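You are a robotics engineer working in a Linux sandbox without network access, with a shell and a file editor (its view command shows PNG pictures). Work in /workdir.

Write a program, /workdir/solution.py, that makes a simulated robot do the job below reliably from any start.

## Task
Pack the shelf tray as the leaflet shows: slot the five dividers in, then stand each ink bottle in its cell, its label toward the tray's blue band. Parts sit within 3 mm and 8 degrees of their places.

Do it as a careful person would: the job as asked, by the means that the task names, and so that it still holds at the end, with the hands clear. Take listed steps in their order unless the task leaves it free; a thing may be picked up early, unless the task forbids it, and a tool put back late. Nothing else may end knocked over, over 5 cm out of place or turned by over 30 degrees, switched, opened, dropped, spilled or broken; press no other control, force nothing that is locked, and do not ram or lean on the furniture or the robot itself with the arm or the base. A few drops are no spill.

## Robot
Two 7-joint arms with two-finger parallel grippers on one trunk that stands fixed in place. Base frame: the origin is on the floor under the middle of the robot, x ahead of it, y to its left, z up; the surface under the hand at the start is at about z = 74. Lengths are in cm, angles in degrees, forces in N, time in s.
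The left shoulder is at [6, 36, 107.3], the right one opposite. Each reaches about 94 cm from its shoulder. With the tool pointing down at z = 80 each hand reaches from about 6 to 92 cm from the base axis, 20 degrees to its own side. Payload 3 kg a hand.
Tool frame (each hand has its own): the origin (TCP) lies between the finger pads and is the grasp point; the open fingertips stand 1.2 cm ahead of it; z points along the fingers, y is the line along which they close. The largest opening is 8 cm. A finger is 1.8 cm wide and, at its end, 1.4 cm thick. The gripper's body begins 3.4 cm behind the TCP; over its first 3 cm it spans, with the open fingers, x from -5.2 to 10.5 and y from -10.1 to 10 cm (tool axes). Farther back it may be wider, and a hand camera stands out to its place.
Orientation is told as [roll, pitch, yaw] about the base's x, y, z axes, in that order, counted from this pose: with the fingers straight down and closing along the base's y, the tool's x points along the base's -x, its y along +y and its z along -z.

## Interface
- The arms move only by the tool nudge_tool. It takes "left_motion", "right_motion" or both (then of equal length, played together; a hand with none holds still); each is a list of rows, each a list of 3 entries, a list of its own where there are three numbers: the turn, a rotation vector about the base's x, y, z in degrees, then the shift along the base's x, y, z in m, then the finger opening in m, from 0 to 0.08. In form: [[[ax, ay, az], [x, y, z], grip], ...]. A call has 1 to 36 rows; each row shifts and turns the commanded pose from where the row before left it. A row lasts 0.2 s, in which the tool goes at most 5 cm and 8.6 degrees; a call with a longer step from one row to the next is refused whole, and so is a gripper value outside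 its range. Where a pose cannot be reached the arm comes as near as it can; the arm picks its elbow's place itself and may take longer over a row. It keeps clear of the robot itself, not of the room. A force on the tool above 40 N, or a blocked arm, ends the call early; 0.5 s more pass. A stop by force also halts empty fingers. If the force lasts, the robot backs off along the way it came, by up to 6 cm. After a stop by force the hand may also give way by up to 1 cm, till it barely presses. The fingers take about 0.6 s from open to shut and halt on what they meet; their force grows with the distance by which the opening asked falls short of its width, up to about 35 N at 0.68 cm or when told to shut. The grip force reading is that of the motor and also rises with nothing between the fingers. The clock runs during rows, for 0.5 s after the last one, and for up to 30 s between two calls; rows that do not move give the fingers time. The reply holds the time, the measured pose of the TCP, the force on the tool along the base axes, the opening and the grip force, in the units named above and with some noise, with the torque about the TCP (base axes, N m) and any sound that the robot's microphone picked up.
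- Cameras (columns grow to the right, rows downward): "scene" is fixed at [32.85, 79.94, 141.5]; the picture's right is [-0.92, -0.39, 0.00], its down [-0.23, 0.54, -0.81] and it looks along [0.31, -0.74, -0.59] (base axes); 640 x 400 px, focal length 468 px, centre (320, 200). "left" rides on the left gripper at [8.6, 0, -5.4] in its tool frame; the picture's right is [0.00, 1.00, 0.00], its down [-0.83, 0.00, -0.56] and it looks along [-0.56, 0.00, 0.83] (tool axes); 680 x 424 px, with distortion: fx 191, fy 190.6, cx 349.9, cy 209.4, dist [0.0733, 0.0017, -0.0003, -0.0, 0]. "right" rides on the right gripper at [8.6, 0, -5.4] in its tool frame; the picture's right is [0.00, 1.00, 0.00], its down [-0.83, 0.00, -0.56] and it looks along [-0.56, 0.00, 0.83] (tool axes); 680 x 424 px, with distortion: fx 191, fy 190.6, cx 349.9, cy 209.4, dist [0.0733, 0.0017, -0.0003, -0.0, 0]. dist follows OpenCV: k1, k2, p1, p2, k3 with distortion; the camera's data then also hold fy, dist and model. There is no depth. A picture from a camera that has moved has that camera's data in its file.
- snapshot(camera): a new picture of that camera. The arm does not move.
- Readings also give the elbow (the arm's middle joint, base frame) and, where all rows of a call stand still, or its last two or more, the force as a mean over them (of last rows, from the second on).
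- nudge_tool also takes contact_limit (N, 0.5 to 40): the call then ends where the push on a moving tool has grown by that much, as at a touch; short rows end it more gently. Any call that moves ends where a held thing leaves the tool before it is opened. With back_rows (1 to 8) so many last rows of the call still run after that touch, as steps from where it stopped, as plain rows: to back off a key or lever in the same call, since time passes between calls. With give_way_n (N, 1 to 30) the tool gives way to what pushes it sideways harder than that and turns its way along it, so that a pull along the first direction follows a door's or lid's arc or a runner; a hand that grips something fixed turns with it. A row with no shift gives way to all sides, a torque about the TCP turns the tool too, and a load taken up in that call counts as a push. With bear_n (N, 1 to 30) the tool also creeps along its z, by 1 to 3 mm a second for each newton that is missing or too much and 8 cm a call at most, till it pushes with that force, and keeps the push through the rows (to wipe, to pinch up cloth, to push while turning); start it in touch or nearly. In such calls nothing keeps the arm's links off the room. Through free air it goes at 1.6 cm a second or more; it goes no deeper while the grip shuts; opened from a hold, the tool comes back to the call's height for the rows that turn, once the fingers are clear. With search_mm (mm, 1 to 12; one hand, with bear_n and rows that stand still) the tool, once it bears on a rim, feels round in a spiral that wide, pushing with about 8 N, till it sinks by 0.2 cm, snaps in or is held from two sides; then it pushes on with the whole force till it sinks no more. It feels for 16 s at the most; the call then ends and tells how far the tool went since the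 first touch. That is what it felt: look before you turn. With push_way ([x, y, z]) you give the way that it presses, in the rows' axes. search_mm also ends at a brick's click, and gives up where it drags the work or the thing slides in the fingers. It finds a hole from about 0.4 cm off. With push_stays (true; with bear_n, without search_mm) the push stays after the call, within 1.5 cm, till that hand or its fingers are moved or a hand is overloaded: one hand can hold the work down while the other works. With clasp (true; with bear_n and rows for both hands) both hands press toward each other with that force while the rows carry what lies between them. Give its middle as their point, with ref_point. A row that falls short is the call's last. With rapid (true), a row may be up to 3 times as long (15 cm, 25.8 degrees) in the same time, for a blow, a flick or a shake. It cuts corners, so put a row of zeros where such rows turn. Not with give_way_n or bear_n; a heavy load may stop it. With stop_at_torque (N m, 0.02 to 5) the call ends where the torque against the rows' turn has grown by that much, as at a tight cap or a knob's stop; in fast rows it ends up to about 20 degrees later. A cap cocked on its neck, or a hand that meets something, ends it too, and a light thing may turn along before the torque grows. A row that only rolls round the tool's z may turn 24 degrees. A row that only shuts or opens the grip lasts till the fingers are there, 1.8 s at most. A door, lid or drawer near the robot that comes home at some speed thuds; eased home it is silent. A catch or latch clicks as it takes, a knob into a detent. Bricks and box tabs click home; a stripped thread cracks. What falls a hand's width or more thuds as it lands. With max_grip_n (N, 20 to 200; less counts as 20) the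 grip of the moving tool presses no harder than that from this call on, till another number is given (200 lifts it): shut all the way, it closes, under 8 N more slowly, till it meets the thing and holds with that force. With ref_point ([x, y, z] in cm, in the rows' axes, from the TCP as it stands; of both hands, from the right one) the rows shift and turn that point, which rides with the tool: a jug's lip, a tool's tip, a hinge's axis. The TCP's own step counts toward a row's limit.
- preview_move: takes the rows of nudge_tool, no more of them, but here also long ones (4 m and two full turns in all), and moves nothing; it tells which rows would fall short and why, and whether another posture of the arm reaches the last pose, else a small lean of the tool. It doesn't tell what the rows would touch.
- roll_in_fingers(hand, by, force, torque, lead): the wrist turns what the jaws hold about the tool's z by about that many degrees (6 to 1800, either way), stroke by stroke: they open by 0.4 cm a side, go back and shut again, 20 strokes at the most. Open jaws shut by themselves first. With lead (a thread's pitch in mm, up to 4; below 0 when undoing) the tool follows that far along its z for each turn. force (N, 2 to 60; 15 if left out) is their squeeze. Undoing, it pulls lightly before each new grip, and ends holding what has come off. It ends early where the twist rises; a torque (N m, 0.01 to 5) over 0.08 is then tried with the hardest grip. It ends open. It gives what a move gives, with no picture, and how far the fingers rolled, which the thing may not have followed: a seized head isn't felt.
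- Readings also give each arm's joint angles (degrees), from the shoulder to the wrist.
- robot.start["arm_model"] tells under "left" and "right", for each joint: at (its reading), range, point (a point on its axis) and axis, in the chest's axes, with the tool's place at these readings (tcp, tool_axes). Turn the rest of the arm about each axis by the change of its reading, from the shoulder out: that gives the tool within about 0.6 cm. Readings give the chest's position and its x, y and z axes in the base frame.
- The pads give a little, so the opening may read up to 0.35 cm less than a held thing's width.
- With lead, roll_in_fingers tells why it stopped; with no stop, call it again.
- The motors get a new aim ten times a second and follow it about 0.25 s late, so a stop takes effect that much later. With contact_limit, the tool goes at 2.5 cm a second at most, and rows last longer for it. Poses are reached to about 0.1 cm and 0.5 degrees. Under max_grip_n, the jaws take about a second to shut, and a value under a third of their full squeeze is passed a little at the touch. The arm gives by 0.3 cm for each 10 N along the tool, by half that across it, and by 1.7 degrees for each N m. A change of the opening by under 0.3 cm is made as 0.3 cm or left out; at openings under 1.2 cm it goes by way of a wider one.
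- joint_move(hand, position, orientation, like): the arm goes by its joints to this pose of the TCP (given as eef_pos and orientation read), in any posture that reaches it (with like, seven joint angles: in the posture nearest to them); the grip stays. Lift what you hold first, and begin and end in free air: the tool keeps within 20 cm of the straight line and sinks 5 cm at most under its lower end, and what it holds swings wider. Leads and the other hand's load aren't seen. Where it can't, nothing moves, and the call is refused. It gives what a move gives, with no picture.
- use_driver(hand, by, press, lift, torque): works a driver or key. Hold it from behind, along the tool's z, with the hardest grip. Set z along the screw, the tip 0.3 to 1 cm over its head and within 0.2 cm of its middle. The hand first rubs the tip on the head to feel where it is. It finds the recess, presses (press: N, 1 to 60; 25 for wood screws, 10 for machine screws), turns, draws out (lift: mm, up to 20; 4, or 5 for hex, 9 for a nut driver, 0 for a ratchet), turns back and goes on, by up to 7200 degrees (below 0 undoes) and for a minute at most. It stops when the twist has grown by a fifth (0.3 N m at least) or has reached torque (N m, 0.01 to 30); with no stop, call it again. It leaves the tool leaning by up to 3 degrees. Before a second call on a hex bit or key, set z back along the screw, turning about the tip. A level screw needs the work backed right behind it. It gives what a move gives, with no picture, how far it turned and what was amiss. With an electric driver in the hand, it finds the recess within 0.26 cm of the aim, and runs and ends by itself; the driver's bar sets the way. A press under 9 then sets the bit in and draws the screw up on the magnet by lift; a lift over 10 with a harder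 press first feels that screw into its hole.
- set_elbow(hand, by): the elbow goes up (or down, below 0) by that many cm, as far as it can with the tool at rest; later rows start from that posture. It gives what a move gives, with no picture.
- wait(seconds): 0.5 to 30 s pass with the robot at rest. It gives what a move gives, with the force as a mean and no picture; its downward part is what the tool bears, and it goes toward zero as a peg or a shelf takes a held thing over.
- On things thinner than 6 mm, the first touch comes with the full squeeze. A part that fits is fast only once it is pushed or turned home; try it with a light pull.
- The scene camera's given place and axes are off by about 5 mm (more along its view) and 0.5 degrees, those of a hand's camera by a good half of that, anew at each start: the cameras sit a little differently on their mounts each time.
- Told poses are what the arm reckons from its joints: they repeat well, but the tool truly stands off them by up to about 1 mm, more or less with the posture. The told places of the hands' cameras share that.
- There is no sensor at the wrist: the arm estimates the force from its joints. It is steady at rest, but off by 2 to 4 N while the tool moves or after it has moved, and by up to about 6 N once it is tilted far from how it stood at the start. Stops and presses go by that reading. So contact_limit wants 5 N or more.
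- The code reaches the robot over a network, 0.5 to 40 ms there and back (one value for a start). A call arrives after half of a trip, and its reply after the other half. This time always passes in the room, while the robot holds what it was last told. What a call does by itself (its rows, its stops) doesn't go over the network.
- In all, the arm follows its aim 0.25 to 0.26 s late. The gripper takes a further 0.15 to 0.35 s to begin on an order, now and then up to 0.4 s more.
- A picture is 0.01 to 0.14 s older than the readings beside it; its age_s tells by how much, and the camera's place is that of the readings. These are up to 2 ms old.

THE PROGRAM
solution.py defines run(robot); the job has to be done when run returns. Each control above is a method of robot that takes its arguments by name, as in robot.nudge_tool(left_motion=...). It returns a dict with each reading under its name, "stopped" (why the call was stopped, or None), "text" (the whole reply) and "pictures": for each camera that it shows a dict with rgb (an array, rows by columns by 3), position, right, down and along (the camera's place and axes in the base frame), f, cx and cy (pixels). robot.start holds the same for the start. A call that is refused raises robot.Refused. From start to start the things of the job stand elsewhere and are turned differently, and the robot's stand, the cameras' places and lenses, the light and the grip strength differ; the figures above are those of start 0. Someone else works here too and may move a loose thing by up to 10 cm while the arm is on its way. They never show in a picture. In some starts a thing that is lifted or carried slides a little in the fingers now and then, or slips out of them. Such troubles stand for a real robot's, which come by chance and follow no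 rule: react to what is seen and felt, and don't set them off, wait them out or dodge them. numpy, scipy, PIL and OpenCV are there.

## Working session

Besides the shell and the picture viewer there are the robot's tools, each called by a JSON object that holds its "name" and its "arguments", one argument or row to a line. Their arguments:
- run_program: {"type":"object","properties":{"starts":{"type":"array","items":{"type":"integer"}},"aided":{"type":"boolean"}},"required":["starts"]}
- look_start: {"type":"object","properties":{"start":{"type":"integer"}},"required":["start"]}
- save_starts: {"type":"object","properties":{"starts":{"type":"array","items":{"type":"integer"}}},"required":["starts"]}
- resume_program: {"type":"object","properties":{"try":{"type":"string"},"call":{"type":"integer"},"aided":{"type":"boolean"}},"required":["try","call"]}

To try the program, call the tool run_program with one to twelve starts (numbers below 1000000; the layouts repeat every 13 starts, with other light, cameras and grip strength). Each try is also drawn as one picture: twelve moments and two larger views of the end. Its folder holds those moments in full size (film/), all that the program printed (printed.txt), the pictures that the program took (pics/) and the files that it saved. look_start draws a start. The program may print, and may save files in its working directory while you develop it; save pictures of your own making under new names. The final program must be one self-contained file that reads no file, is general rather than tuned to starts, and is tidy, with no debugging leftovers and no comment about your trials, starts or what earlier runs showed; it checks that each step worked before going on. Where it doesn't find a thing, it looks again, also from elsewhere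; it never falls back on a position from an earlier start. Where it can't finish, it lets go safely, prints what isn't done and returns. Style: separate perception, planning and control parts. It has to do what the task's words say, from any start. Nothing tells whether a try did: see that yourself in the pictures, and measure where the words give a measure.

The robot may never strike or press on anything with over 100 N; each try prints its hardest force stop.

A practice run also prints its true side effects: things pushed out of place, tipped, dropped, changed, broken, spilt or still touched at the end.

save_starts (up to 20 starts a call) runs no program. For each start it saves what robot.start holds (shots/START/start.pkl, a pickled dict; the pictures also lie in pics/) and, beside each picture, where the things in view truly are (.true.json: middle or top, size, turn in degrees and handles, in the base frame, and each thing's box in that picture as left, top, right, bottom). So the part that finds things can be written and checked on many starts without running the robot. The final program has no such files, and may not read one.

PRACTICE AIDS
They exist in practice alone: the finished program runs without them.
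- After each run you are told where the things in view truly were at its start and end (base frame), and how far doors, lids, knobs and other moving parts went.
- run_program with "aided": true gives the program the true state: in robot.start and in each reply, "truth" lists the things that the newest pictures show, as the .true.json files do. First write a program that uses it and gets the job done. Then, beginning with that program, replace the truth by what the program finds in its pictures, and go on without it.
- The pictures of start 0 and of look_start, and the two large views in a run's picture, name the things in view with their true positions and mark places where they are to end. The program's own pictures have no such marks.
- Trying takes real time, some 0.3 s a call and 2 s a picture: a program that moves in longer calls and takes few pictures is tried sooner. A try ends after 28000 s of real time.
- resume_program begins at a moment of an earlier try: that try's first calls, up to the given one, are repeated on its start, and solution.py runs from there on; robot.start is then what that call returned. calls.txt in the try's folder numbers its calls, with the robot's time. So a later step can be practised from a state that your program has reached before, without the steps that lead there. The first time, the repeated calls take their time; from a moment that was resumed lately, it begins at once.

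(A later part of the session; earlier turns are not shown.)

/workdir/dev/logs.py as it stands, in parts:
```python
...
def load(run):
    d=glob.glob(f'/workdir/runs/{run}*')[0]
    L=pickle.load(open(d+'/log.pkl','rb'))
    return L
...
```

{"name": "run_program", "arguments": {
  "starts": [0,2],
  "aided": true
}}

```text
start 0: the program ran to its end; ended at 2303 s after 1279 calls; force stops 1, the hardest at 48 N; side effects: none; picture: runs/007_start0/film.png
truly, at the start (base frame, cm): shelf tray middle [59.3, 4.1, 76.0], turned -83.0 degrees; long divider middle [78.9, 36.9, 76.6], turned -72.0 degrees; short divider middle [67.6, 41.2, 76.6], turned 18.0 degrees; short divider middle [69.2, 35.9, 76.6], turned 18.0 degrees; short divider middle [70.9, 30.7, 76.6], turned 18.0 degrees; short divider middle [72.6, 25.4, 76.6], turned 18.0 degrees; red ink bottle middle [75.2, -21.6, 77.9], turned -103.0 degrees; red ink bottle middle [62.4, -16.4, 77.9], turned -10.0 degrees; orange ink bottle middle [75.8, 9.6, 77.9], turned 108.0 degrees; orange ink bottle middle [60.9, -24.7, 77.9], turned -79.0 degrees; green ink bottle middle [73.2, -13.3, 77.9], turned -37.0 degrees; green ink bottle middle [57.0, -38.9, 77.9], turned -81.0 degrees; blue ink bottle middle [83.8, -25.7, 77.9], turned -29.0 degrees; blue ink bottle middle [40.6, -25.6, 77.9], turned 84.0 degrees; purple ink bottle middle [70.5, -29.4, 77.9], turned -99.0 degrees; purple ink bottle middle [43.2, -0.4, 77.9], turned -149.0 degrees
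truly, at the end (base frame, cm): shelf tray middle [48.7, 2.6, 76.0], turned -44.0 degrees; long divider middle [48.7, 2.6, 76.2], turned -44.0 degrees; short divider middle [43.4, 7.9, 76.2], turned 46.0 degrees; short divider middle [46.9, 4.4, 76.2], turned 46.0 degrees; short divider middle [50.5, 0.8, 76.2], turned 46.0 degrees; short divider middle [54.1, -2.6, 76.2], turned 46.0 degrees; red ink bottle middle [39.6, 7.8, 78.3], turned -44.0 degrees; red ink bottle middle [43.1, 11.4, 78.3], turned -44.0 degrees; orange ink bottle middle [48.8, 10.2, 80.2], turned -28.0 degrees; orange ink bottle middle [43.2, 4.3, 78.3], turned -44.0 degrees; green ink bottle middle [46.8, 0.7, 78.3], turned -44.0 degrees; green ink bottle middle [50.5, 4.3, 78.3], turned -44.0 degrees; blue ink bottle middle [54.0, 0.8, 78.3], turned -44.0 degrees; blue ink bottle middle [40.6, -25.6, 77.9], turned 84.0 degrees; purple ink bottle middle [57.4, -2.6, 78.3], turned -45.0 degrees; purple ink bottle middle [54.0, -6.1, 78.3], turned -44.0 degrees

start 2: the program ran to its end; ended at 2620 s after 1728 calls; force stops 0; side effects: none; picture: runs/007_start2/film.png
truly, at the start (base frame, cm): shelf tray middle [52.9, 9.7, 76.0], turned -9.0 degrees; long divider middle [67.4, 39.1, 76.6], turned -61.0 degrees; short divider middle [55.5, 41.0, 76.6], turned 29.0 degrees; short divider middle [58.2, 36.2, 76.6], turned 29.0 degrees; short divider middle [60.8, 31.4, 76.6], turned 29.0 degrees; short divider middle [63.5, 26.6, 76.6], turned 29.0 degrees; red ink bottle middle [50.3, -17.2, 77.9], turned -163.0 degrees; red ink bottle middle [90.8, -31.2, 77.9], turned 56.0 degrees; orange ink bottle middle [82.6, -10.8, 77.9], turned -41.0 degrees; orange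 ink bottle middle [67.5, -27.0, 77.9], turned 52.0 degrees; green ink bottle middle [74.5, 2.4, 77.9], turned -162.0 degrees; green ink bottle middle [82.9, -22.1, 77.9], turned -30.0 degrees; blue ink bottle middle [68.0, -5.5, 77.9], turned -64.0 degrees; blue ink bottle middle [41.4, -34.7, 77.9], turned 84.0 degrees; purple ink bottle middle [46.1, -8.0, 77.9], turned -2.0 degrees; purple ink bottle middle [73.6, -17.5, 77.9], turned -105.0 degrees
truly, at the end (base frame, cm): shelf tray middle [52.2, 17.9, 76.0], turned -25.0 degrees; long divider middle [52.3, 17.8, 76.2], turned -25.0 degrees; short divider middle [45.5, 21.0, 76.2], turned -115.0 degrees; short divider middle [50.0, 18.8, 76.2], turned -115.0 degrees; short divider middle [54.5, 16.7, 76.2], turned -115.0 degrees; short divider middle [59.0, 14.6, 76.2], turned -115.0 degrees; red ink bottle middle [35.3, 12.6, 76.2], turned -128.0 degrees; red ink bottle middle [74.0, -39.8, 77.9], turned 45.0 degrees; orange ink bottle middle [82.6, -10.8, 77.9], turned -41.0 degrees; orange ink bottle middle [42.0, 19.7, 78.3], turned -26.0 degrees; green ink bottle middle [74.5, 2.4, 77.9], turned -162.0 degrees; green ink bottle middle [41.9, -12.1, 77.9], turned -45.0 degrees; blue ink bottle middle [57.9, -11.9, 77.9], turned -46.0 degrees; blue ink bottle middle [41.4, -34.7, 77.9], turned 84.0 degrees; purple ink bottle middle [49.9, 0.0, 77.9], turned -45.0 degrees; purple ink bottle middle [61.9, 2.1, 77.9], turned -45.0 degrees
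```

```bash
cd /workdir; for r in 007_start0 007_start2; do echo == $r; grep -n -v -E '^ *[0-9]+ +[0-9.]+ ' runs/$r/printed.txt | cut -c1-200 | head -70; done
```

```text
== 007_start0
120:Setback: the tray is not where it was.
136:Setback: the fingers did not get the red bottle.
177:The orange bottle does not sit in its place.
201:The orange bottle does not sit in its place.
210:Setback: the fingers did not get the orange bottle.
218:Setback: the orange bottle is not where it was.
243:The orange bottle does not sit in its place.
267:The orange bottle does not sit in its place.
291:The orange bottle does not sit in its place.
315:The orange bottle does not sit in its place.
337:The orange bottle does not sit in its place.
344:Setback: the orange bottle is not where it was.
410:Setback: the orange bottle is not where it was.
420:Setback: the fingers did not get the orange bottle.
445:The orange bottle does not sit in its place.
458:Setback: the orange bottle is not where it was.
470:Setback: the orange bottle is not where it was.
482:Setback: the orange bottle is not where it was.
494:Setback: the orange bottle is not where it was.
506:Setback: the orange bottle is not where it was.
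518:Setback: the orange bottle is not where it was.
530:Setback: the orange bottle is not where it was.
549:Setback: the left arm found no way: it found no way there; nothing moved.
551:Setback: the left arm found no way: it found no way there; nothing moved.
553:Setback: the left arm found no way: it found no way there; nothing moved.
555:Setback: the left arm found no way: it found no way there; nothing moved.
557:Setback: the left arm found no way: it found no way there; nothing moved.
559:Setback: the left arm found no way: it found no way there; nothing moved.
561:Setback: the left arm found no way: it found no way there; nothing moved.
563:Setback: the left arm found no way: it found no way there; nothing moved.
565:Setback: the left arm found no way: it found no way there; nothing moved.
567:Setback: the left arm found no way: it found no way there; nothing moved.
592:The short divider does not sit in its place.
614:Setback: the short divider was not found.
637:Setback: the short divider was not found.
660:Setback: the short divider was not found.
683:Setback: the short divider was not found.
706:Setback: the short divider was not found.
729:Setback: the short divider was not found.
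752:Setback: the short divider was not found.
757:Setback: the right arm did not get through: it fell short.
762:Setback: the right arm did not get through: it fell short.
767:Setback: the right arm did not get through: it fell short.
777:Setback: the orange bottle is not where it was.
784:Setback: the right arm did not get through: it fell short.
787:Setback: the right arm did not get through: it fell short.
790:Setback: the right arm did not get through: it fell short.
793:Setback: the right arm did not get through: it fell short.
796:Setback: the right arm did not get through: it fell short.
799:Setback: the right arm did not get through: it fell short.
802:Setback: the right arm did not get through: it fell short.
805:Setback: the right arm did not get through: it fell short.
808:Setback: the right arm did not get through: it fell short.
811:Setback: the right arm did not get through: it fell short.
814:Setback: the right arm did not get through: it fell short.
817:Setback: the right arm did not get through: it fell short.
820:Setback: the right arm did not get through: it fell short.
824:Setback: the orange bottle is not where it was.
828:Setback: the orange bottle is not where it was.
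833:Setback: the right arm did not get through: it fell short.
837:Setback: the orange bottle is not where it was.
843:Setback: the orange bottle is not where it was.
849:Setback: the orange bottle is not where it was.
853:Setback: the left arm found no way: it found no way there; nothing moved.
855:Setback: the left arm found no way: it found no way there; nothing moved.
857:Setback: the left arm found no way: it found no way there; nothing moved.
859:Setback: the left arm found no way: it found no way there; nothing moved.
861:Setback: the left arm found no way: it found no way there; nothing moved.
863:Setback: the left arm found no way: it found no way there; nothing moved.
865:Setback: the left arm found no way: it found no way there; nothing moved.
== 007_start2
129:Setback: the tray is not where it was.
130:Setback: there is no path for the red bottle.
158:Setback: the red bottle was not found.
181:Setback: the red bottle was not found.
204:Setback: the red bottle was not found.
227:Setback: the red bottle was not found.
250:Setback: the red bottle was not found.
273:Setback: the red bottle was not found.
311:Setback: the red bottle is not where it was.
359:Setback: the red bottle was not found.
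369:Setback: the right arm did not get through: it fell short.
384:Setback: the right arm did not get through: it fell short.
399:Setback: the right arm did not get through: it fell short.
414:Setback: the right arm did not get through: it fell short.
429:Setback: the right arm did not get through: it fell short.
446:Setback: the right arm did not get through: it fell short.
461:Setback: the right arm did not get through: it fell short.
476:Setback: the right arm did not get through: it fell short.
491:Setback: the right arm did not get through: it fell short.
506:Setback: the right arm did not get through: it fell short.
521:Setback: the right arm did not get through: it fell short.
536:Setback: the right arm did not get through: it fell short.
551:Setback: the right arm did not get through: it fell short.
566:Setback: the right arm did not get through: it fell short.
581:Setback: the right arm did not get through: it fell short.
596:Setback: the right arm did not get through: it fell short.
611:Setback: the right arm did not get through: it fell short.
626:Setback: the right arm did not get through: it fell short.
641:Setback: the right arm did not get through: it fell short.
656:Setback: the right arm did not get through: it fell short.
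673:Setback: the right arm did not get through: it fell short.
688:Setback: the right arm did not get through: it fell short.
703:Setback: the right arm did not get through: it fell short.
718:Setback: the right arm did not get through: it fell short.
733:Setback: the right arm did not get through: it fell short.
748:Setback: the right arm did not get through: it fell short.
763:Setback: the right arm did not get through: it fell short.
778:Setback: the right arm did not get through: it fell short.
793:Setback: the right arm did not get through: it fell short.
808:Setback: the right arm did not get through: it fell short.
823:Setback: the purple bottle slipped out of the fingers.
831:Setback: the purple bottle is not where it was.
840:Setback: the right arm did not get through: it fell short.
859:Setback: the right arm did not get through: it fell short.
874:Setback: the right arm did not get through: it fell short.
876:Setback: the right arm did not get through: it fell short.
888:Setback: the right arm did not get through: it fell short.
903:Setback: the right arm did not get through: it fell short.
918:Setback: the purple bottle slipped out of the fingers.
931:Setback: the right arm did not get through: it fell short.
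946:Setback: the right arm did not get through: it fell short.
948:Setback: the right arm did not get through: it fell short.
974:Setback: the red bottle was not found.
998:Setback: the red bottle was not found.
1022:Setback: the red bottle was not found.
1046:Setback: the red bottle was not found.
1070:Setback: the red bottle was not found.
1094:Setback: the red bottle was not found.
1118:Setback: the red bottle was not found.
1142:Setback: the red bottle was not found.
1166:Setback: the red bottle was not found.
1190:Setback: the red bottle was not found.
1211:The orange bottle does not sit in its place.
1216:Setback: the orange bottle is not where it was.
1239:The orange bottle does not sit in its place.
1261:The orange bottle does not sit in its place.
1283:The orange bottle does not sit in its place.
1294:Setback: the right arm did not get through: it fell short.
1305:Setback: the right arm did not get through: it fell short.
1316:Setback: the right arm did not get through: it fell short.
```

View /workdir/runs/007_start0/film.png

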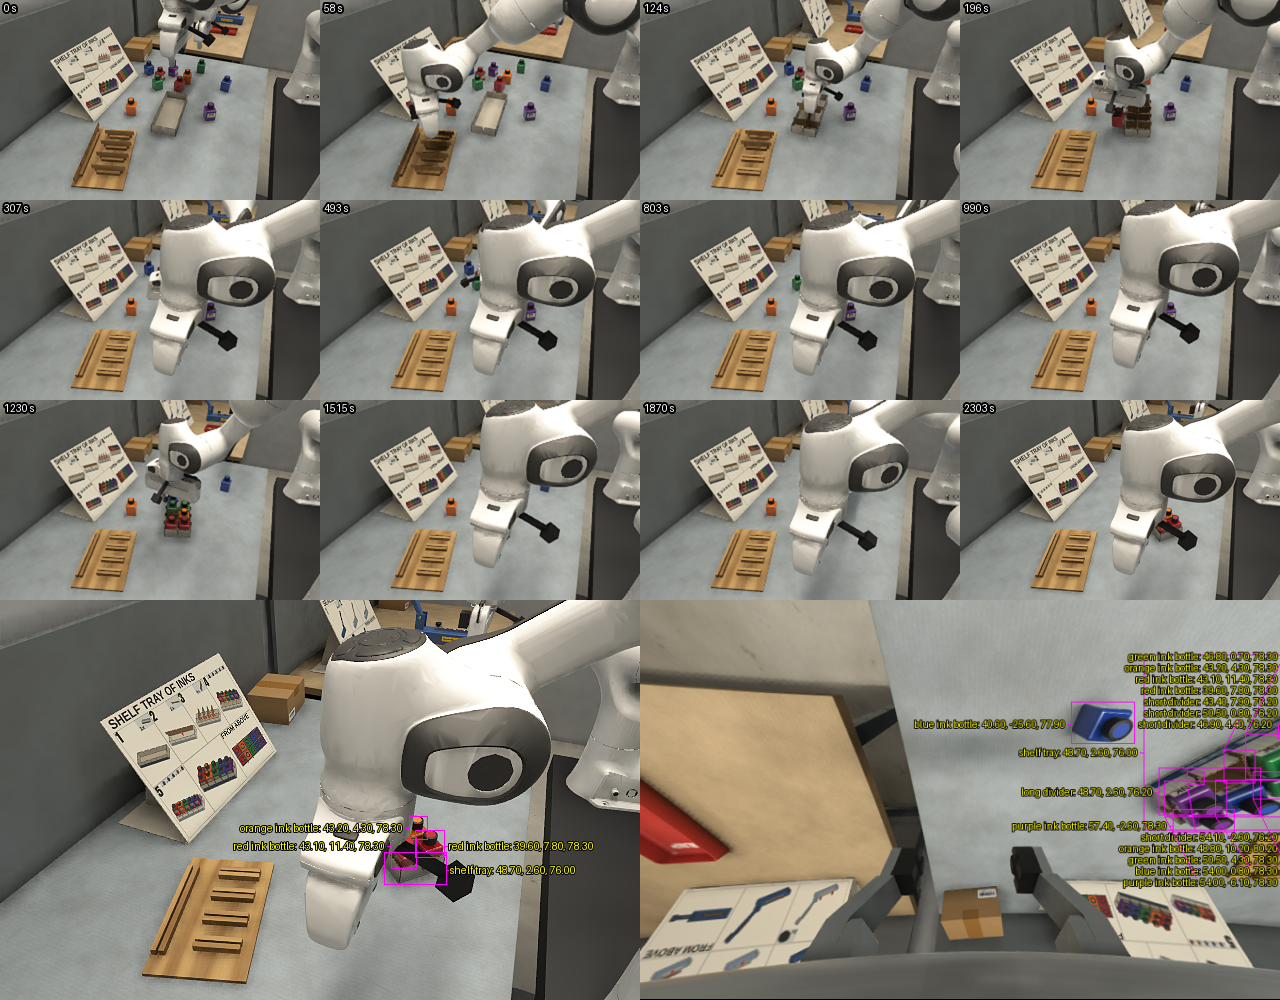

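```bash
cd /workdir; sed -n 1,225p runs/007_start0/printed.txt | sed -e 's/work>//; s/fill>advance>//; s/nudge/n/' | cut -c1-190
```

```text
   1    2.5 n r survey>fly n9 p[42.02, -45.99, 102.03] o[0.1, -0.1, 0.1] F[0.5, 0.6, 1.1] g8.0 
   2    4.9 n l survey>sweep>fly n9 p[47.0, 16.04, 97.96] o[0.0, 9.9, -14.9] F[-1.2, 0.4, -0.7] g8.0 
   3    4.9 snap l survey>sweep
   4    7.5 n l survey>sweep>fly n9 p[74.95, 8.08, 97.94] o[0.0, 0.1, -44.8] F[0.0, 0.2, -1.3] g8.0 
   5    7.5 snap l survey>sweep
   6   10.1 n l survey>sweep>fly n9 p[70.01, 36.01, 97.02] o[0.0, 0.1, 0.0] F[-0.5, 0.7, -0.2] g8.0 
   7   10.1 snap l survey>sweep
   8   12.7 n l survey>sweep>use>fly n9 p[41.97, 45.99, 102.01] o[0.0, 0.1, 0.0] F[-0.4, 1.0, -0.4] g8.0 
   9   14.6 n r survey>sweep>fly n7 p[45.01, -27.94, 97.98] o[0.2, 10.0, -0.1] F[1.8, 1.0, 0.5] g8.0 
  10   14.6 snap r survey>sweep
  11   17.1 n r survey>sweep>fly n9 p[70.06, -46.06, 97.99] o[0.1, -0.2, 40.1] F[1.2, -1.1, 0.9] g8.0 
  12   17.1 snap r survey>sweep
  13   19.7 n r survey>sweep>fly n9 p[74.95, -19.92, 97.98] o[-0.1, 0.1, -9.7] F[0.8, 0.6, 0.2] g8.0 
  14   19.7 snap r survey>sweep
  15   22.2 n r survey>sweep>fly n9 p[58.01, 2.07, 98.0] o[0.0, -0.2, -40.1] F[0.1, 0.0, 1.2] g8.0 
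  16   22.2 snap r survey>sweep
  17   27.2 n r survey>find_tray>tray_views>fly n8 p[58.99, 3.51, 88.51] o[-0.1, -0.1, -48.3] F[0.9, 0.2, 0.6] g8.0 
  18   27.2 snap r survey>find_tray>tray_views
  19   30.4 n r survey>find_tray>tray_views>fly n13 p[59.08, 3.43, 88.47] o[0.2, 0.3, 36.7] F[0.1, 1.1, 0.8] g8.0 
  20   30.4 snap r survey>find_tray>tray_views
  21   33.6 n r survey>find_tray>tray_views>fly n13 p[59.01, 3.51, 88.46] o[-0.3, 0.1, 121.7] F[1.1, 1.0, 0.3] g8.0 
  22   33.6 snap r survey>find_tray>tray_views
  23   40.3 n r survey>find_tray>tray_views>use>fly n24 p[42.04, -46.06, 102.02] o[-0.2, 0.2, 0.1] F[0.5, 0.1, 0.4] g8.0 
  24   44.4 n l survey>find_tray>tray_views>fly n17 p[58.99, 4.39, 88.47] o[-0.3, 0.1, -115.7] F[-1.0, -1.1, -1.3] g8.0 
  25   44.4 snap l survey>find_tray>tray_views
  26   47.7 n l survey>find_tray>tray_views>fly n13 p[59.04, 4.48, 88.43] o[-0.1, -0.1, -30.6] F[-2.0, 0.8, -1.0] g8.0 
  27   47.7 snap l survey>find_tray>tray_views
  28   50.9 n l survey>find_tray>tray_views>fly n13 p[59.01, 4.37, 88.53] o[0.1, 0.2, 54.2] F[0.6, 0.4, -0.3] g8.0 
  29   50.9 snap l survey>find_tray>tray_views
  30   57.6 n l survey>find_rack>views_round>go_to_see>fly n9 p[70.25, 33.13, 89.14] o[0.0, 0.1, 39.9] F[0.0, 0.2, -0.1] g8.0 
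  31   57.6 snap l survey>find_rack>views_round>look
  32   71.4 n l take>fly n17 p[78.95, 36.88, 86.36] o[-0.2, -0.1, -72.7] F[-1.4, 0.2, -1.7] g2.96 
  33   71.4 snap l take>look
  34   73.0 n l take n4 p[78.84, 36.81, 80.87] o[-0.1, -0.1, -72.6] F[0.3, -0.5, -0.3] g2.96 
  35   74.9 n l take n7 p[78.82, 36.76, 78.42] o[-0.1, -0.1, -72.6] F[-1.6, -0.8, -0.6] g2.96 
  36   76.0 n l take n1 p[78.84, 36.77, 78.43] o[-0.1, -0.1, -72.5] F[-0.8, -0.8, -0.4] g0.24 
  37   76.0 snap l take
  38   80.5 n l pack>carry n19 p[59.05, 4.27, 82.35] o[0.1, 0.0, -83.4] F[0.1, 0.2, -2.2] g0.24 
  39   80.5 snap l pack>check_hold>look
  40   81.8 n l pack>lower n3 p[59.32, 4.26, 82.34] o[0.1, 0.0, -83.4] F[-1.6, -0.1, -1.8] g0.24 
  41   84.5 n l pack>lower n11 p[59.3, 4.28, 78.04] o[0.1, -0.2, -83.3] F[-0.5, 0.6, 0.9] g0.24 
  42   85.6 n l pack>let_go n1 p[59.3, 4.28, 78.03] o[0.1, -0.1, -83.4] F[-0.8, -0.8, 0.1] g2.0 
  43   87.3 n l pack>let_go n6 p[62.76, 4.77, 85.98] o[0.1, -0.1, -83.3] F[-1.5, -0.4, -1.4] g2.0 
  44   87.3 snap l pack>look
  45   90.2 n l pack>inspect>views_round>go_to_see>fly n6 p[58.77, 5.94, 87.9] o[0.1, 0.2, -80.1] F[-0.7, 0.1, -0.9] g2.0 
  46   90.2 snap l pack>inspect>views_round>look
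  47   94.6 n l take>fly n15 p[65.47, 40.54, 86.36] o[-0.1, 0.0, 17.5] F[-1.5, -0.6, -0.5] g3.04 
  48   94.6 snap l take>look
  49   96.1 n l take n4 p[65.48, 40.6, 80.85] o[0.0, 0.0, 17.4] F[0.0, -0.5, -1.0] g3.04 
  50   98.0 n l take n7 p[65.47, 40.64, 78.38] o[0.0, 0.1, 17.9] F[-2.3, 0.2, -0.2] g3.04 
  51   99.1 n l take n1 p[65.48, 40.61, 78.4] o[0.0, 0.1, 17.8] F[-2.3, -0.5, -0.1] g0.24 
  52   99.1 snap l take
  53  103.5 n l pack>carry n18 p[56.03, 11.53, 82.29] o[-0.1, 0.0, 6.2] F[-0.5, 0.6, -0.5] g0.24 
  54  103.5 snap l pack>check_hold>look
  55  104.8 n l pack>lower n3 p[56.05, 11.55, 82.29] o[-0.1, 0.0, 6.2] F[-0.4, 0.8, -0.5] g0.24 
  56  107.5 n l pack>lower n11 p[56.1, 11.64, 78.02] o[-0.1, 0.0, 6.2] F[-0.4, -1.4, -0.2] g0.24 
  57  108.7 n l pack>let_go n1 p[56.1, 11.65, 78.01] o[-0.1, 0.0, 6.2] F[-0.3, -0.1, -0.1] g2.0 
  58  110.4 n l pack>let_go n6 p[55.7, 15.08, 85.98] o[-0.1, -0.1, 6.2] F[0.0, 0.0, 0.3] g2.0 
  59  110.4 snap l pack>look
  60  112.8 n l pack>inspect>views_round>go_to_see>fly n6 p[56.74, 12.12, 87.89] o[0.2, 0.0, 0.0] F[-1.2, 0.1, 0.3] g2.0 
  61  112.8 snap l pack>inspect>views_round>look
  62  115.5 n l take>fly n8 p[67.15, 35.25, 86.37] o[0.1, 0.1, 17.5] F[0.1, -0.1, -0.9] g3.04 
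  63  115.5 snap l take>look
  64  117.0 n l take n4 p[67.19, 35.36, 80.77] o[0.1, 0.1, 17.4] F[0.1, 0.5, 0.3] g3.04 
  65  119.0 n l take n7 p[67.1, 35.36, 78.36] o[0.1, 0.1, 18.0] F[-0.8, 0.0, -0.6] g3.04 
  66  120.1 n l take n1 p[67.1, 35.33, 78.36] o[0.1, 0.1, 17.9] F[-0.5, -0.7, -0.7] g0.24 
  67  120.1 snap l take
  68  124.4 n l pack>carry n18 p[56.53, 6.96, 82.24] o[-0.1, -0.1, 6.2] F[-1.9, 0.6, -0.3] g0.24 
  69  124.4 snap l pack>check_hold>look
  70  126.5 n l pack>lower n3 p[56.61, 6.92, 82.32] o[-0.1, 0.0, 6.2] F[-1.7, 0.5, 0.6] g0.24 
  71  129.2 n l pack>lower n11 p[56.6, 6.97, 77.96] o[-0.1, 0.0, 6.2] F[-0.9, -0.4, -0.3] g0.24 
  72  130.3 n l pack>let_go n1 p[56.61, 6.97, 77.96] o[-0.1, 0.0, 5.7] F[-1.7, -0.3, -0.4] g2.04 
  73  132.1 n l pack>let_go n6 p[56.29, 10.41, 85.98] o[-0.1, 0.0, 5.7] F[-0.3, 0.2, -1.4] g2.04 
  74  132.1 snap l pack>look
  75  134.8 n l pack>inspect>views_round>go_to_see>fly n7 p[57.18, 7.21, 87.86] o[0.1, 0.1, 0.1] F[-1.1, -0.1, 0.3] g2.04 
  76  134.8 snap l pack>inspect>views_round>look
  77  138.0 n l take>fly n8 p[68.84, 30.06, 86.43] o[0.1, 0.2, 17.3] F[-1.4, -0.9, -1.6] g3.04 
  78  138.0 snap l take>look
  79  139.6 n l take n4 p[68.76, 30.19, 80.81] o[0.1, 0.1, 17.8] F[-1.7, 0.1, -0.2] g3.04 
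  80  141.5 n l take n7 p[68.8, 30.22, 78.48] o[0.1, 0.1, 17.8] F[-1.2, -0.3, -0.5] g3.04 
  81  142.8 n l take n1 p[68.81, 30.2, 78.46] o[0.1, 0.1, 17.7] F[-0.3, -0.6, 0.6] g0.2 
  82  142.8 snap l take
  83  147.0 n l pack>carry n17 p[57.05, 2.01, 82.25] o[-0.1, -0.1, 6.1] F[-1.2, 1.2, 0.4] g0.2 
  84  147.0 snap l pack>check_hold>look
  85  148.3 n l pack>lower n3 p[57.13, 2.07, 82.3] o[-0.1, -0.1, 6.1] F[-1.7, -1.1, -0.1] g0.2 
  86  151.2 n l pack>lower n11 p[57.1, 2.03, 78.07] o[-0.1, -0.1, 6.1] F[-1.6, -0.1, 2.6] g0.2 stopped in row 11 (left hand): the force on the tool changed by as muc
  87  152.3 n l pack>lower n3 p[57.11, 2.03, 78.06] o[-0.1, -0.1, 6.1] F[-1.9, 0.2, 4.3] g0.2 
  88  153.4 n l pack>let_go n1 p[57.09, 2.04, 77.95] o[-0.1, -0.1, 6.1] F[-1.9, -0.4, 0.9] g2.0 
  89  155.1 n l pack>let_go n6 p[56.74, 5.54, 85.97] o[-0.1, -0.1, 6.1] F[-1.2, 0.7, -1.2] g2.0 
  90  155.1 snap l pack>look
  91  157.7 n l pack>inspect>views_round>go_to_see>fly n6 p[57.66, 2.34, 87.88] o[0.1, 0.1, -0.1] F[-0.7, 0.9, -0.4] g2.0 
  92  157.7 snap l pack>inspect>views_round>look
  93  160.7 n l take>fly n8 p[70.46, 24.85, 86.37] o[0.0, 0.0, 17.2] F[-0.5, -0.5, -1.0] g3.0 
  94  160.7 snap l take>look
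  95  162.6 n l take n4 p[70.37, 25.0, 80.76] o[0.0, -0.1, 17.7] F[0.1, 0.1, 0.4] g3.0 
  96  164.5 n l take n7 p[70.38, 25.08, 78.43] o[0.0, -0.1, 18.2] F[-1.5, -0.1, 0.4] g3.0 
  97  165.6 n l take n1 p[70.38, 25.07, 78.4] o[0.0, -0.1, 18.2] F[-1.8, -0.4, -1.0] g0.24 
  98  165.6 snap l take
  99  169.8 n l pack>carry n17 p[57.51, -2.96, 82.26] o[0.0, 0.1, 5.9] F[-0.8, 1.0, -1.4] g0.24 
 100  169.8 snap l pack>check_hold>look
 101  171.1 n l pack>lower n3 p[57.6, -2.8, 82.25] o[0.0, 0.1, 5.9] F[-0.9, 0.4, -2.0] g0.24 
 102  173.8 n l pack>lower n11 p[57.65, -2.82, 78.03] o[0.0, 0.1, 5.9] F[-1.4, 1.2, -1.2] g0.24 
 103  175.0 n l pack>let_go n1 p[57.65, -2.82, 78.04] o[0.0, 0.1, 5.9] F[-1.2, 1.4, -1.2] g2.04 
 104  176.7 n l pack>let_go n6 p[57.25, 0.66, 85.92] o[0.0, 0.1, 6.0] F[-0.1, 0.4, -0.1] g2.04 
 105  176.7 snap l pack>look
 106  179.3 n l pack>inspect>views_round>go_to_see>fly n6 p[58.12, -2.54, 87.87] o[0.0, 0.0, 0.1] F[-1.4, 0.1, -0.6] g2.04 
 107  179.3 snap l pack>inspect>views_round>look
 108  181.6 n l inspect>views_round>go_to_see>fly n4 p[57.44, 4.97, 87.82] o[0.0, 0.0, 0.2] F[-0.8, 0.0, 0.2] g2.04 
 109  181.6 snap l inspect>views_round>look
 110  184.3 n l take>fly n7 p[62.23, -16.28, 89.3] o[0.4, 0.0, -8.4] F[0.5, -1.0, -1.1] g5.04 
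 111  184.3 snap l take>look
 112  187.0 n l take n4 p[62.44, -16.3, 83.71] o[0.0, -0.2, -10.1] F[-0.3, -1.7, -0.4] g5.04 
 113  188.9 n l take n7 p[62.45, -16.36, 81.37] o[0.0, -0.2, -10.1] F[-0.5, -0.5, 0.3] g5.04 
 114  190.5 n l take n1 p[62.44, -16.37, 81.36] o[0.0, -0.2, -10.1] F[-0.7, -0.7, 0.9] g2.72 
 115  190.5 snap l take
 116  196.2 n l pack>carry n24 p[60.46, 15.24, 85.9] o[0.0, -0.1, -84.4] F[-1.9, 0.4, -2.9] g2.64 
 117  196.2 snap l pack>check_hold>look
 118  197.8 n l pack>check_hold n3 p[60.46, 15.23, 88.43] o[0.0, -0.1, -84.4] F[-0.5, -0.4, -2.2] g2.64 
 119  197.8 snap l pack>check_hold>look
Setback: the tray is not where it was.
 120  200.4 n l fill>recover>set_aside>stand>carry n7 p[58.03, 25.98, 83.44] o[0.0, 0.2, -89.9] F[-0.8, -1.3, -2.2] g2.64 
 121  200.4 snap l fill>recover>set_aside>stand>check_hold>look
 122  201.8 n l fill>recover>set_aside>stand>lower n3 p[58.03, 25.93, 83.52] o[0.0, 0.2, -90.4] F[-0.6, -1.4, -1.6] g2.64 
 123  203.3 n l fill>recover>set_aside>stand>lower n5 p[58.03, 25.96, 82.44] o[0.0, 0.2, -90.4] F[-0.8, 0.6, 0.2] g2.64 
 124  204.2 n l fill>recover>set_aside>stand>let_go n1 p[58.02, 25.95, 82.32] o[0.0, 0.2, -90.4] F[0.1, 0.7, 0.9] g3.68 
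 125  205.7 n l fill>recover>set_aside>stand>let_go n5 p[57.95, 25.95, 90.35] o[0.2, 0.2, -90.5] F[-0.2, 0.3, 0.3] g3.68 
 126  205.7 snap l fill>recover>set_aside>stand>look
 127  208.0 n l refind_tray>views_round>go_to_see>fly n5 p[57.54, 13.17, 93.37] o[0.1, 0.1, -80.1] F[-0.7, -1.1, -1.0] g3.68 
 128  208.0 snap l refind_tray>views_round>look
 129  211.6 n l take>fly n5 p[58.03, 26.09, 89.4] o[0.2, 0.0, -89.9] F[-1.7, -0.8, -0.1] g4.96 
 130  211.6 snap l take>look
 131  213.5 n l take n4 p[57.92, 26.06, 83.76] o[0.2, 0.1, -90.4] F[0.3, -1.9, -1.3] g4.96 
 132  215.4 n l take n7 p[57.96, 26.07, 81.4] o[0.2, 0.1, -90.4] F[-0.5, 1.2, 0.3] g4.96 
 133  216.9 n l take n1 p[57.95, 26.07, 81.4] o[0.2, 0.1, -90.4] F[-0.5, 1.3, 0.2] g0.0 
 134  216.9 snap l take
Setback: the fingers did not get the red bottle.
 135  218.1 n l fill>recover>let_go n1 p[57.95, 26.07, 81.4] o[0.2, 0.1, -90.4] F[-0.7, 1.3, 0.3] g1.52 
 136  219.6 n l fill>recover>let_go n5 p[57.94, 26.06, 89.34] o[0.2, 0.1, -90.4] F[-1.4, -0.4, -0.3] g1.52 
 138  221.6 snap l fill>recover>look
 139  226.2 n l read_label>go_to_see>fly n11 p[53.18, 37.19, 89.85] o[0.1, -20.3, -39.9] F[1.2, -1.0, 0.5] g1.52 
 140  226.2 snap l read_label>look
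 141  229.1 n l take>fly n10 p[60.45, 31.02, 89.3] o[-0.3, -0.2, -83.1] F[-1.7, 0.0, 1.0] g5.0 
 142  229.1 snap l take>look
 143  230.8 n l take n4 p[60.55, 31.06, 83.76] o[-0.2, -0.3, -82.5] F[-0.1, 1.8, 0.6] g5.0 
 144  232.8 n l take n7 p[60.58, 31.08, 81.38] o[-0.2, -0.2, -82.6] F[-0.1, -0.3, 0.0] g5.0 
 145  234.4 n l take n1 p[60.53, 31.03, 81.38] o[0.2, 0.2, -82.6] F[0.4, 2.0, -1.6] g2.72 
 146  234.4 snap l take
 147  238.4 n l pack>carry n16 p[55.29, 14.38, 86.03] o[0.1, 0.3, -73.0] F[0.0, -1.4, -3.4] g2.72 
 148  238.4 snap l pack>check_hold>look
 149  239.8 n l pack>lower n3 p[55.29, 14.37, 86.01] o[0.1, 0.3, -73.0] F[-0.1, -1.2, -3.4] g2.72 
 150  242.5 n l pack>lower n11 p[55.29, 14.39, 81.76] o[0.2, 0.3, -73.0] F[-0.4, -1.0, 0.8] g2.72 
 151  243.8 n l pack>let_go n1 p[55.29, 14.42, 81.65] o[0.2, 0.3, -73.0] F[-0.2, 0.4, -0.1] g3.6 
 152  245.3 n l pack>let_go n5 p[55.28, 14.41, 89.67] o[0.2, 0.3, -73.0] F[-0.6, -1.1, -0.2] g3.6 
 153  245.3 snap l pack>look
 154  247.9 n l pack>inspect>views_round>go_to_see>fly n6 p[54.95, 15.87, 87.89] o[-0.2, 0.1, -80.1] F[-1.0, -1.2, -0.1] g3.6 
 155  247.9 snap l pack>inspect>views_round>look
 156  252.3 n l take>use>fly n16 p[41.93, 46.0, 102.0] o[-0.2, -0.1, 0.0] F[-1.4, -0.6, 0.5] g3.6 
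 157  255.9 n r take>fly n15 p[60.92, -24.78, 89.26] o[-0.2, 0.3, 101.2] F[-0.1, -0.6, 1.6] g5.0 
 158  255.9 snap r take>look
 159  258.2 n r take n4 p[60.85, -24.61, 83.74] o[-0.1, 0.3, 101.7] F[-1.3, -0.1, 1.2] g5.0 
 160  260.1 n r take n7 p[60.87, -24.66, 81.34] o[-0.1, 0.3, 101.7] F[0.8, 1.1, 0.7] g5.0 
 161  261.7 n r take n1 p[60.88, -24.66, 81.34] o[-0.1, 0.3, 101.7] F[1.1, 1.4, 0.5] g2.72 
 162  261.7 snap r take
 163  267.4 n r pack>carry n24 p[56.85, 9.58, 86.09] o[-0.3, 0.2, 106.7] F[1.3, 0.1, -1.7] g2.72 
 164  267.4 snap r pack>check_hold>look
 165  268.7 n r pack>lower n3 p[56.77, 9.64, 86.07] o[-0.2, -0.3, 107.6] F[1.0, -0.1, -0.7] g2.72 
 166  271.4 n r pack>lower n11 p[56.77, 9.63, 81.73] o[-0.2, -0.3, 107.6] F[1.1, -0.1, 0.7] g2.72 
 167  272.8 n r pack>let_go n1 p[56.77, 9.63, 81.73] o[-0.2, -0.3, 107.6] F[1.0, -0.1, 1.5] g3.6 
 168  274.3 n r pack>let_go n5 p[56.74, 9.71, 89.76] o[-0.2, -0.3, 107.6] F[0.3, -0.1, 0.8] g3.6 
 169  274.3 snap r pack>look
 170  277.3 n r pack>inspect>views_round>go_to_see>fly n6 p[56.93, 8.23, 87.92] o[0.1, 0.1, 100.3] F[0.1, 0.2, 0.3] g3.6 
 171  277.3 snap r pack>inspect>views_round>look
 172  282.8 n r pack>inspect>views_round>go_to_see>fly n20 p[55.5, 10.66, 87.88] o[0.1, 0.1, -40.0] F[0.7, 0.2, 0.8] g3.6 
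 173  282.8 snap r pack>inspect>views_round>look
 174  290.7 n r pack>inspect>views_round>go_to_see>fly n33 p[57.96, 10.38, 87.88] o[0.1, 0.2, -159.9] F[1.4, 0.3, 0.6] g3.6 
 175  290.7 snap r pack>inspect>views_round>look
The orange bottle does not sit in its place.
 176  293.9 n r locate>views_round>go_to_see>fly n11 p[62.17, 7.83, 92.05] o[-0.1, 0.0, 160.0] F[-0.3, -0.9, 1.6] g3.6 
 177  293.9 snap r locate>views_round>look
 178  300.4 n r locate>views_round>go_to_see>fly n23 p[50.51, 9.79, 92.02] o[0.2, -0.1, -0.2] F[1.1, 0.4, 0.4] g3.6 
 179  300.4 snap r locate>views_round>look
 180  304.9 n r take>fly n17 p[56.6, 9.76, 89.69] o[0.2, 0.3, 107.9] F[1.0, 0.2, 1.2] g5.04 
 181  304.9 snap r take>look
 182  307.0 n r take n4 p[56.66, 9.84, 84.12] o[0.1, 0.3, 107.9] F[-0.1, 0.2, 0.9] g5.04 
 183  308.9 n r take n7 p[56.67, 9.86, 81.73] o[0.1, 0.0, 107.6] F[0.8, 0.1, 0.7] g5.04 
 184  310.0 n r take n1 p[56.67, 9.86, 81.73] o[0.2, -0.1, 107.6] F[0.9, -0.1, 0.8] g2.72 
 185  310.0 snap r take
 186  313.0 n r pack>carry n11 p[56.66, 9.92, 85.99] o[0.1, 0.0, 108.1] F[0.9, 0.3, -1.4] g2.72 
 187  313.0 snap r pack>check_hold>look
 188  314.4 n r pack>lower n3 p[56.66, 9.86, 86.09] o[0.2, -0.4, 108.5] F[0.7, 1.1, -1.1] g2.72 
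 189  317.1 n r pack>lower n11 p[56.71, 9.88, 81.87] o[0.1, -0.3, 108.5] F[0.4, 0.0, 0.4] g2.72 
 190  318.0 n r pack>let_go n1 p[56.7, 9.87, 81.75] o[0.1, -0.3, 108.5] F[0.0, 0.3, 0.5] g3.6 
 191  319.5 n r pack>let_go n5 p[56.63, 9.88, 89.74] o[0.1, -0.3, 108.5] F[0.4, 0.4, -0.2] g3.6 
 192  319.5 snap r pack>look
 193  322.4 n r pack>inspect>views_round>go_to_see>fly n7 p[56.91, 8.28, 87.89] o[-0.1, -0.1, 99.8] F[0.6, 0.5, 1.4] g3.6 
 194  322.4 snap r pack>inspect>views_round>look
 195  328.1 n r pack>inspect>views_round>go_to_see>fly n20 p[55.48, 10.67, 87.86] o[0.0, 0.0, -40.1] F[0.6, -0.1, 0.9] g3.6 
 196  328.1 snap r pack>inspect>views_round>look
 197  336.0 n r pack>inspect>views_round>go_to_see>fly n33 p[58.02, 10.36, 87.87] o[-0.1, -0.3, -160.2] F[0.2, 0.9, 0.9] g3.6 
 198  336.0 snap r pack>inspect>views_round>look
The orange bottle does not sit in its place.
 199  339.2 n r locate>views_round>go_to_see>fly n10 p[62.23, 7.86, 92.11] o[0.2, 0.0, 159.8] F[-0.2, 0.5, 0.7] g3.6 
 200  339.2 snap r locate>views_round>look
 201  342.7 n r take>fly n10 p[56.59, 9.86, 89.8] o[0.1, -0.2, 108.1] F[0.6, -0.4, 0.6] g5.0 
 202  342.7 snap r take>look
 203  344.5 n r take n4 p[56.62, 9.87, 84.1] o[0.1, 0.3, 104.4] F[0.9, 2.0, 1.5] g5.0 
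 204  346.4 n r take n7 p[56.67, 9.86, 81.75] o[0.1, 0.3, 104.4] F[0.6, -0.5, 1.5] g5.0 
 205  348.0 n r take n1 p[56.66, 9.87, 81.77] o[0.2, -0.1, 104.4] F[0.6, 0.4, 1.9] g2.72 
 206  348.0 snap r take
Setback: the fingers did not get the orange bottle.
 207  349.2 n r fill>recover>let_go n1 p[56.65, 9.87, 81.76] o[0.2, -0.1, 104.4] F[0.8, -0.4, 1.4] g4.24 
 208  350.7 n r fill>recover>let_go n5 p[56.61, 9.84, 89.73] o[0.2, -0.1, 104.4] F[0.8, 1.2, 1.4] g4.24 
 210  352.7 snap r fill>recover>look
 211  355.8 n r locate>views_round>go_to_see>fly n7 p[57.71, 3.83, 92.04] o[-0.3, -0.2, 100.2] F[0.7, 0.2, 0.0] g4.24 
 212  355.8 snap r locate>views_round>look
 213  358.7 n r take>fly n7 p[56.63, 9.85, 89.75] o[-0.1, 0.1, 104.3] F[0.2, -0.4, 0.7] g5.04 
 214  358.7 snap r take>look
Setback: the orange bottle is not where it was.
 216  361.5 snap r fill>recover>look
 217  364.6 n r locate>views_round>go_to_see>fly n7 p[57.76, 3.87, 92.13] o[-0.1, 0.1, 99.9] F[0.5, 0.1, 0.3] g5.04 
 218  364.6 snap r locate>views_round>look
 219  367.4 n r take>fly n7 p[56.64, 9.88, 89.74] o[0.1, 0.0, 104.0] F[1.1, -0.7, 1.2] g5.04 
 220  367.4 snap r take>look
 221  369.4 n r take n4 p[56.61, 9.76, 84.12] o[0.1, 0.0, 105.0] F[-0.1, 0.2, 1.4] g5.04 
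 222  371.3 n r take n7 p[56.69, 9.8, 81.77] o[0.1, 0.0, 105.0] F[0.2, -0.2, -0.1] g5.04 
```

```bash
cd /workdir; cat dev/logs.py dev/P.py; ls -la runs/007_start0 | head -20; du -sh runs/007_start0; tail -3 runs/007_start0/printed.txt | cut -c1-100; df -h /workdir | tail -1
```

```text
import pickle, cv2, numpy as np, glob
from PIL import Image
def load(run):
    d=glob.glob(f'/workdir/runs/{run}*')[0]
    L=pickle.load(open(d+'/log.pkl','rb'))
    return L
def rgb(e): return cv2.imdecode(e['pic']['png'],1)
def sheet(ims,name='a',cols=2,labels=None):
    ims=[np.ascontiguousarray(i) for i in ims]
    h=max(i.shape[0] for i in ims); w=max(i.shape[1] for i in ims)
    W=np.zeros((h*((len(ims)+cols-1)//cols),w*cols,3),np.uint8)
    for j,i in enumerate(ims):
        if labels: cv2.putText(i,str(labels[j]),(4,14),0,.5,(255,255,0),1)
        W[j//cols*h:j//cols*h+i.shape[0],j%cols*w:j%cols*w+i.shape[1]]=i
    Image.fromarray(W).save(f'/workdir/v/{name}.png')
import glob
exec(''.join(open(f).read() for f in sorted(glob.glob('/workdir/src/[0-6]*.py'))))
import logs
np.set_printoptions(suppress=True,linewidth=200,precision=3)
def views(run):
    S=[e for e in logs.load(run) if e['kind']=='snap']; M={h:Mount() for h in HANDS}
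    for e in S:
        e['v']=View(dict(e['pic'],rgb=logs.rgb(e)),M[e['hand']],e['opening'])
    return S,M
def tframe(t): return frame(t['centre'][0],t['centre'][1],t['foot_top_z'][0],t['yaw'])
def tget(e,n): return [t for t in e['truth'] if n in t['name']]
def show(v): return np.clip(v.rgb*170,0,255).astype(np.uint8)
import pickle,os
_views=views
def views(run):
    S,M=_views(run)
    if os.path.exists('/workdir/dev/cal.pkl'):
        c=pickle.load(open('/workdir/dev/cal.pkl','rb'))
        for h in HANDS:
            if (run,h) in c: M[h].error=c[run,h]
    return S,M
def crop(v,center,half_cm,marks=None,pose=None,out=340,pts=None):
    c=v.project(np.array(center)[None])[0]; r=half_cm*v.focal[0]/np.linalg.norm(v.eye-center)*1.15; k=out/2/r
    A=np.array([[k,0,out/2-k*c[0]],[0,k,out/2-k*c[1]]]); im=cv2.warpAffine(show(v),A,(out,out),flags=cv2.INTER_CUBIC)
    def dot(p,col):
        for q in p: cv2.circle(im,tuple(((q*k+A[:,2])*16).astype(int)),24,col,-1,cv2.LINE_AA,4)
    if marks is not None: dot(marks.pixels,(255,255,0)); dot(v.project(apply(pose,marks.points)),(0,255,255))
    if pts is not None: dot(v.project(pts),(255,255,255))
    return im
total 205320
drwxr-xr-x  4 agent agent      4096 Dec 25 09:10 .
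drwxr-xr-x 12 agent agent      4096 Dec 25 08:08 ..
-rw-r--r--  1 agent agent     27764 Jan  1  1970 calls.txt
drwxr-xr-x  2 agent agent      4096 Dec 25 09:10 film
-rw-r--r--  1 agent agent   1712075 Jan  1  1970 film.png
-rw-r--r--  1 agent agent 208228521 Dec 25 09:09 log.pkl
drwxr-xr-x  2 agent agent     36864 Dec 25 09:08 pics
-rw-r--r--  1 agent agent    115940 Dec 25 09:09 printed.txt
-rw-r--r--  1 agent agent     91641 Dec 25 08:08 solution.py
395M	runs/007_start0
Not done: the blue part at [5.0, -2.5] in the tray.
cpu 584
                                                                                                    
/dev/vda        252G  2.6G   79G   4% /
```

```bash
cd /workdir; cat > dev/ev.py <<'E'
import sys; sys.path.insert(0,'/workdir/dev')
import logs, numpy as np
L=logs.load(sys.argv[1]); lo,hi=(int(sys.argv[2]),int(sys.argv[3])) if len(sys.argv)>3 else (0,10**6)
last={}
if len(sys.argv)>4: print([e for e in L if e['truth']][5]['truth'][0])
known=[]
for e in L:
    if not e['truth']: continue
    for t in e['truth']:
        c=np.array(t['centre']); 
        same=[k for k in known if k[0]==t['name'] and np.linalg.norm(k[1]-c)<0.35 and abs((k[2]-t['yaw']+180)%360-180)<3]
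        if not same:
            known.append((t['name'],c,t['yaw']))
            if lo<=e['n']<=hi and e['n']>30: print(e['n'],e['kind'][:4],e['tag'].replace('work>','').replace('fill>advance>',''),t['name'],t['centre'],t['yaw'])
E
python dev/ev.py 007_start0 100 420 1 | cut -c1-400
```

```text
{'name': 'shelf tray', 'centre': [59.3, 4.1, 76.0], 'size': [25.3, 10.3, 4.0], 'yaw': -83.0, 'tilt': 0, 'foot_top_z': [74.0, 78.0]}
102 nudg pack>lower shelf tray [59.0, 4.9, 76.0] -84.0
102 nudg pack>lower short divider [58.1, 12.3, 76.2] 6.0
102 nudg pack>lower short divider [59.7, -2.6, 76.2] 6.0
116 nudg pack>carry shelf tray [56.0, 4.0, 76.0] -72.0
116 nudg pack>carry long divider [56.0, 4.0, 76.2] -72.0
116 nudg pack>carry short divider [53.7, 11.1, 76.2] 18.0
116 nudg pack>carry short divider [55.2, 6.3, 76.2] 17.0
116 nudg pack>carry short divider [56.7, 1.6, 76.2] 18.0
116 nudg pack>carry short divider [58.3, -3.2, 76.2] 18.0
116 nudg pack>carry red ink bottle [60.5, 15.3, 81.4] -84.0
118 nudg pack>check_hold red ink bottle [60.5, 15.3, 83.9] -84.0
120 nudg fill>recover>set_aside>stand>carry red ink bottle [58.0, 26.1, 78.9] -90.0
123 nudg fill>recover>set_aside>stand>lower red ink bottle [58.0, 26.0, 77.9] -90.0
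131 nudg take red ink bottle [60.4, 31.0, 77.9] -82.0
147 nudg pack>carry red ink bottle [55.3, 14.4, 82.6] -73.0
150 nudg pack>lower red ink bottle [55.3, 14.4, 78.3] -73.0
163 nudg pack>carry orange ink bottle [57.0, 9.5, 82.7] -74.0
166 nudg pack>lower orange ink bottle [56.9, 9.6, 78.3] -73.0
227 nudg pack>check_hold orange ink bottle [56.8, 9.5, 85.0] -75.0
229 nudg pack>lower orange ink bottle [56.8, 9.6, 82.6] -71.0
344 nudg pack>carry green ink bottle [58.4, 4.7, 82.6] -73.0
347 nudg pack>lower green ink bottle [58.4, 4.7, 78.3] -72.0
359 nudg pack>carry blue ink bottle [59.9, 0.0, 82.6] -72.0
362 nudg pack>lower blue ink bottle [59.8, 0.0, 78.3] -72.0
374 nudg pack>carry purple ink bottle [61.3, -4.9, 82.5] -68.0
376 nudg pack>check_hold purple ink bottle [61.3, -4.8, 85.0] -68.0
378 nudg pack>lower purple ink bottle [61.4, -4.7, 82.5] -71.0
379 nudg pack>lower purple ink bottle [61.4, -4.6, 78.3] -71.0
391 nudg pack>carry red ink bottle [50.4, 12.8, 82.6] -73.0
394 nudg pack>lower red ink bottle [50.4, 12.8, 78.3] -73.0
```

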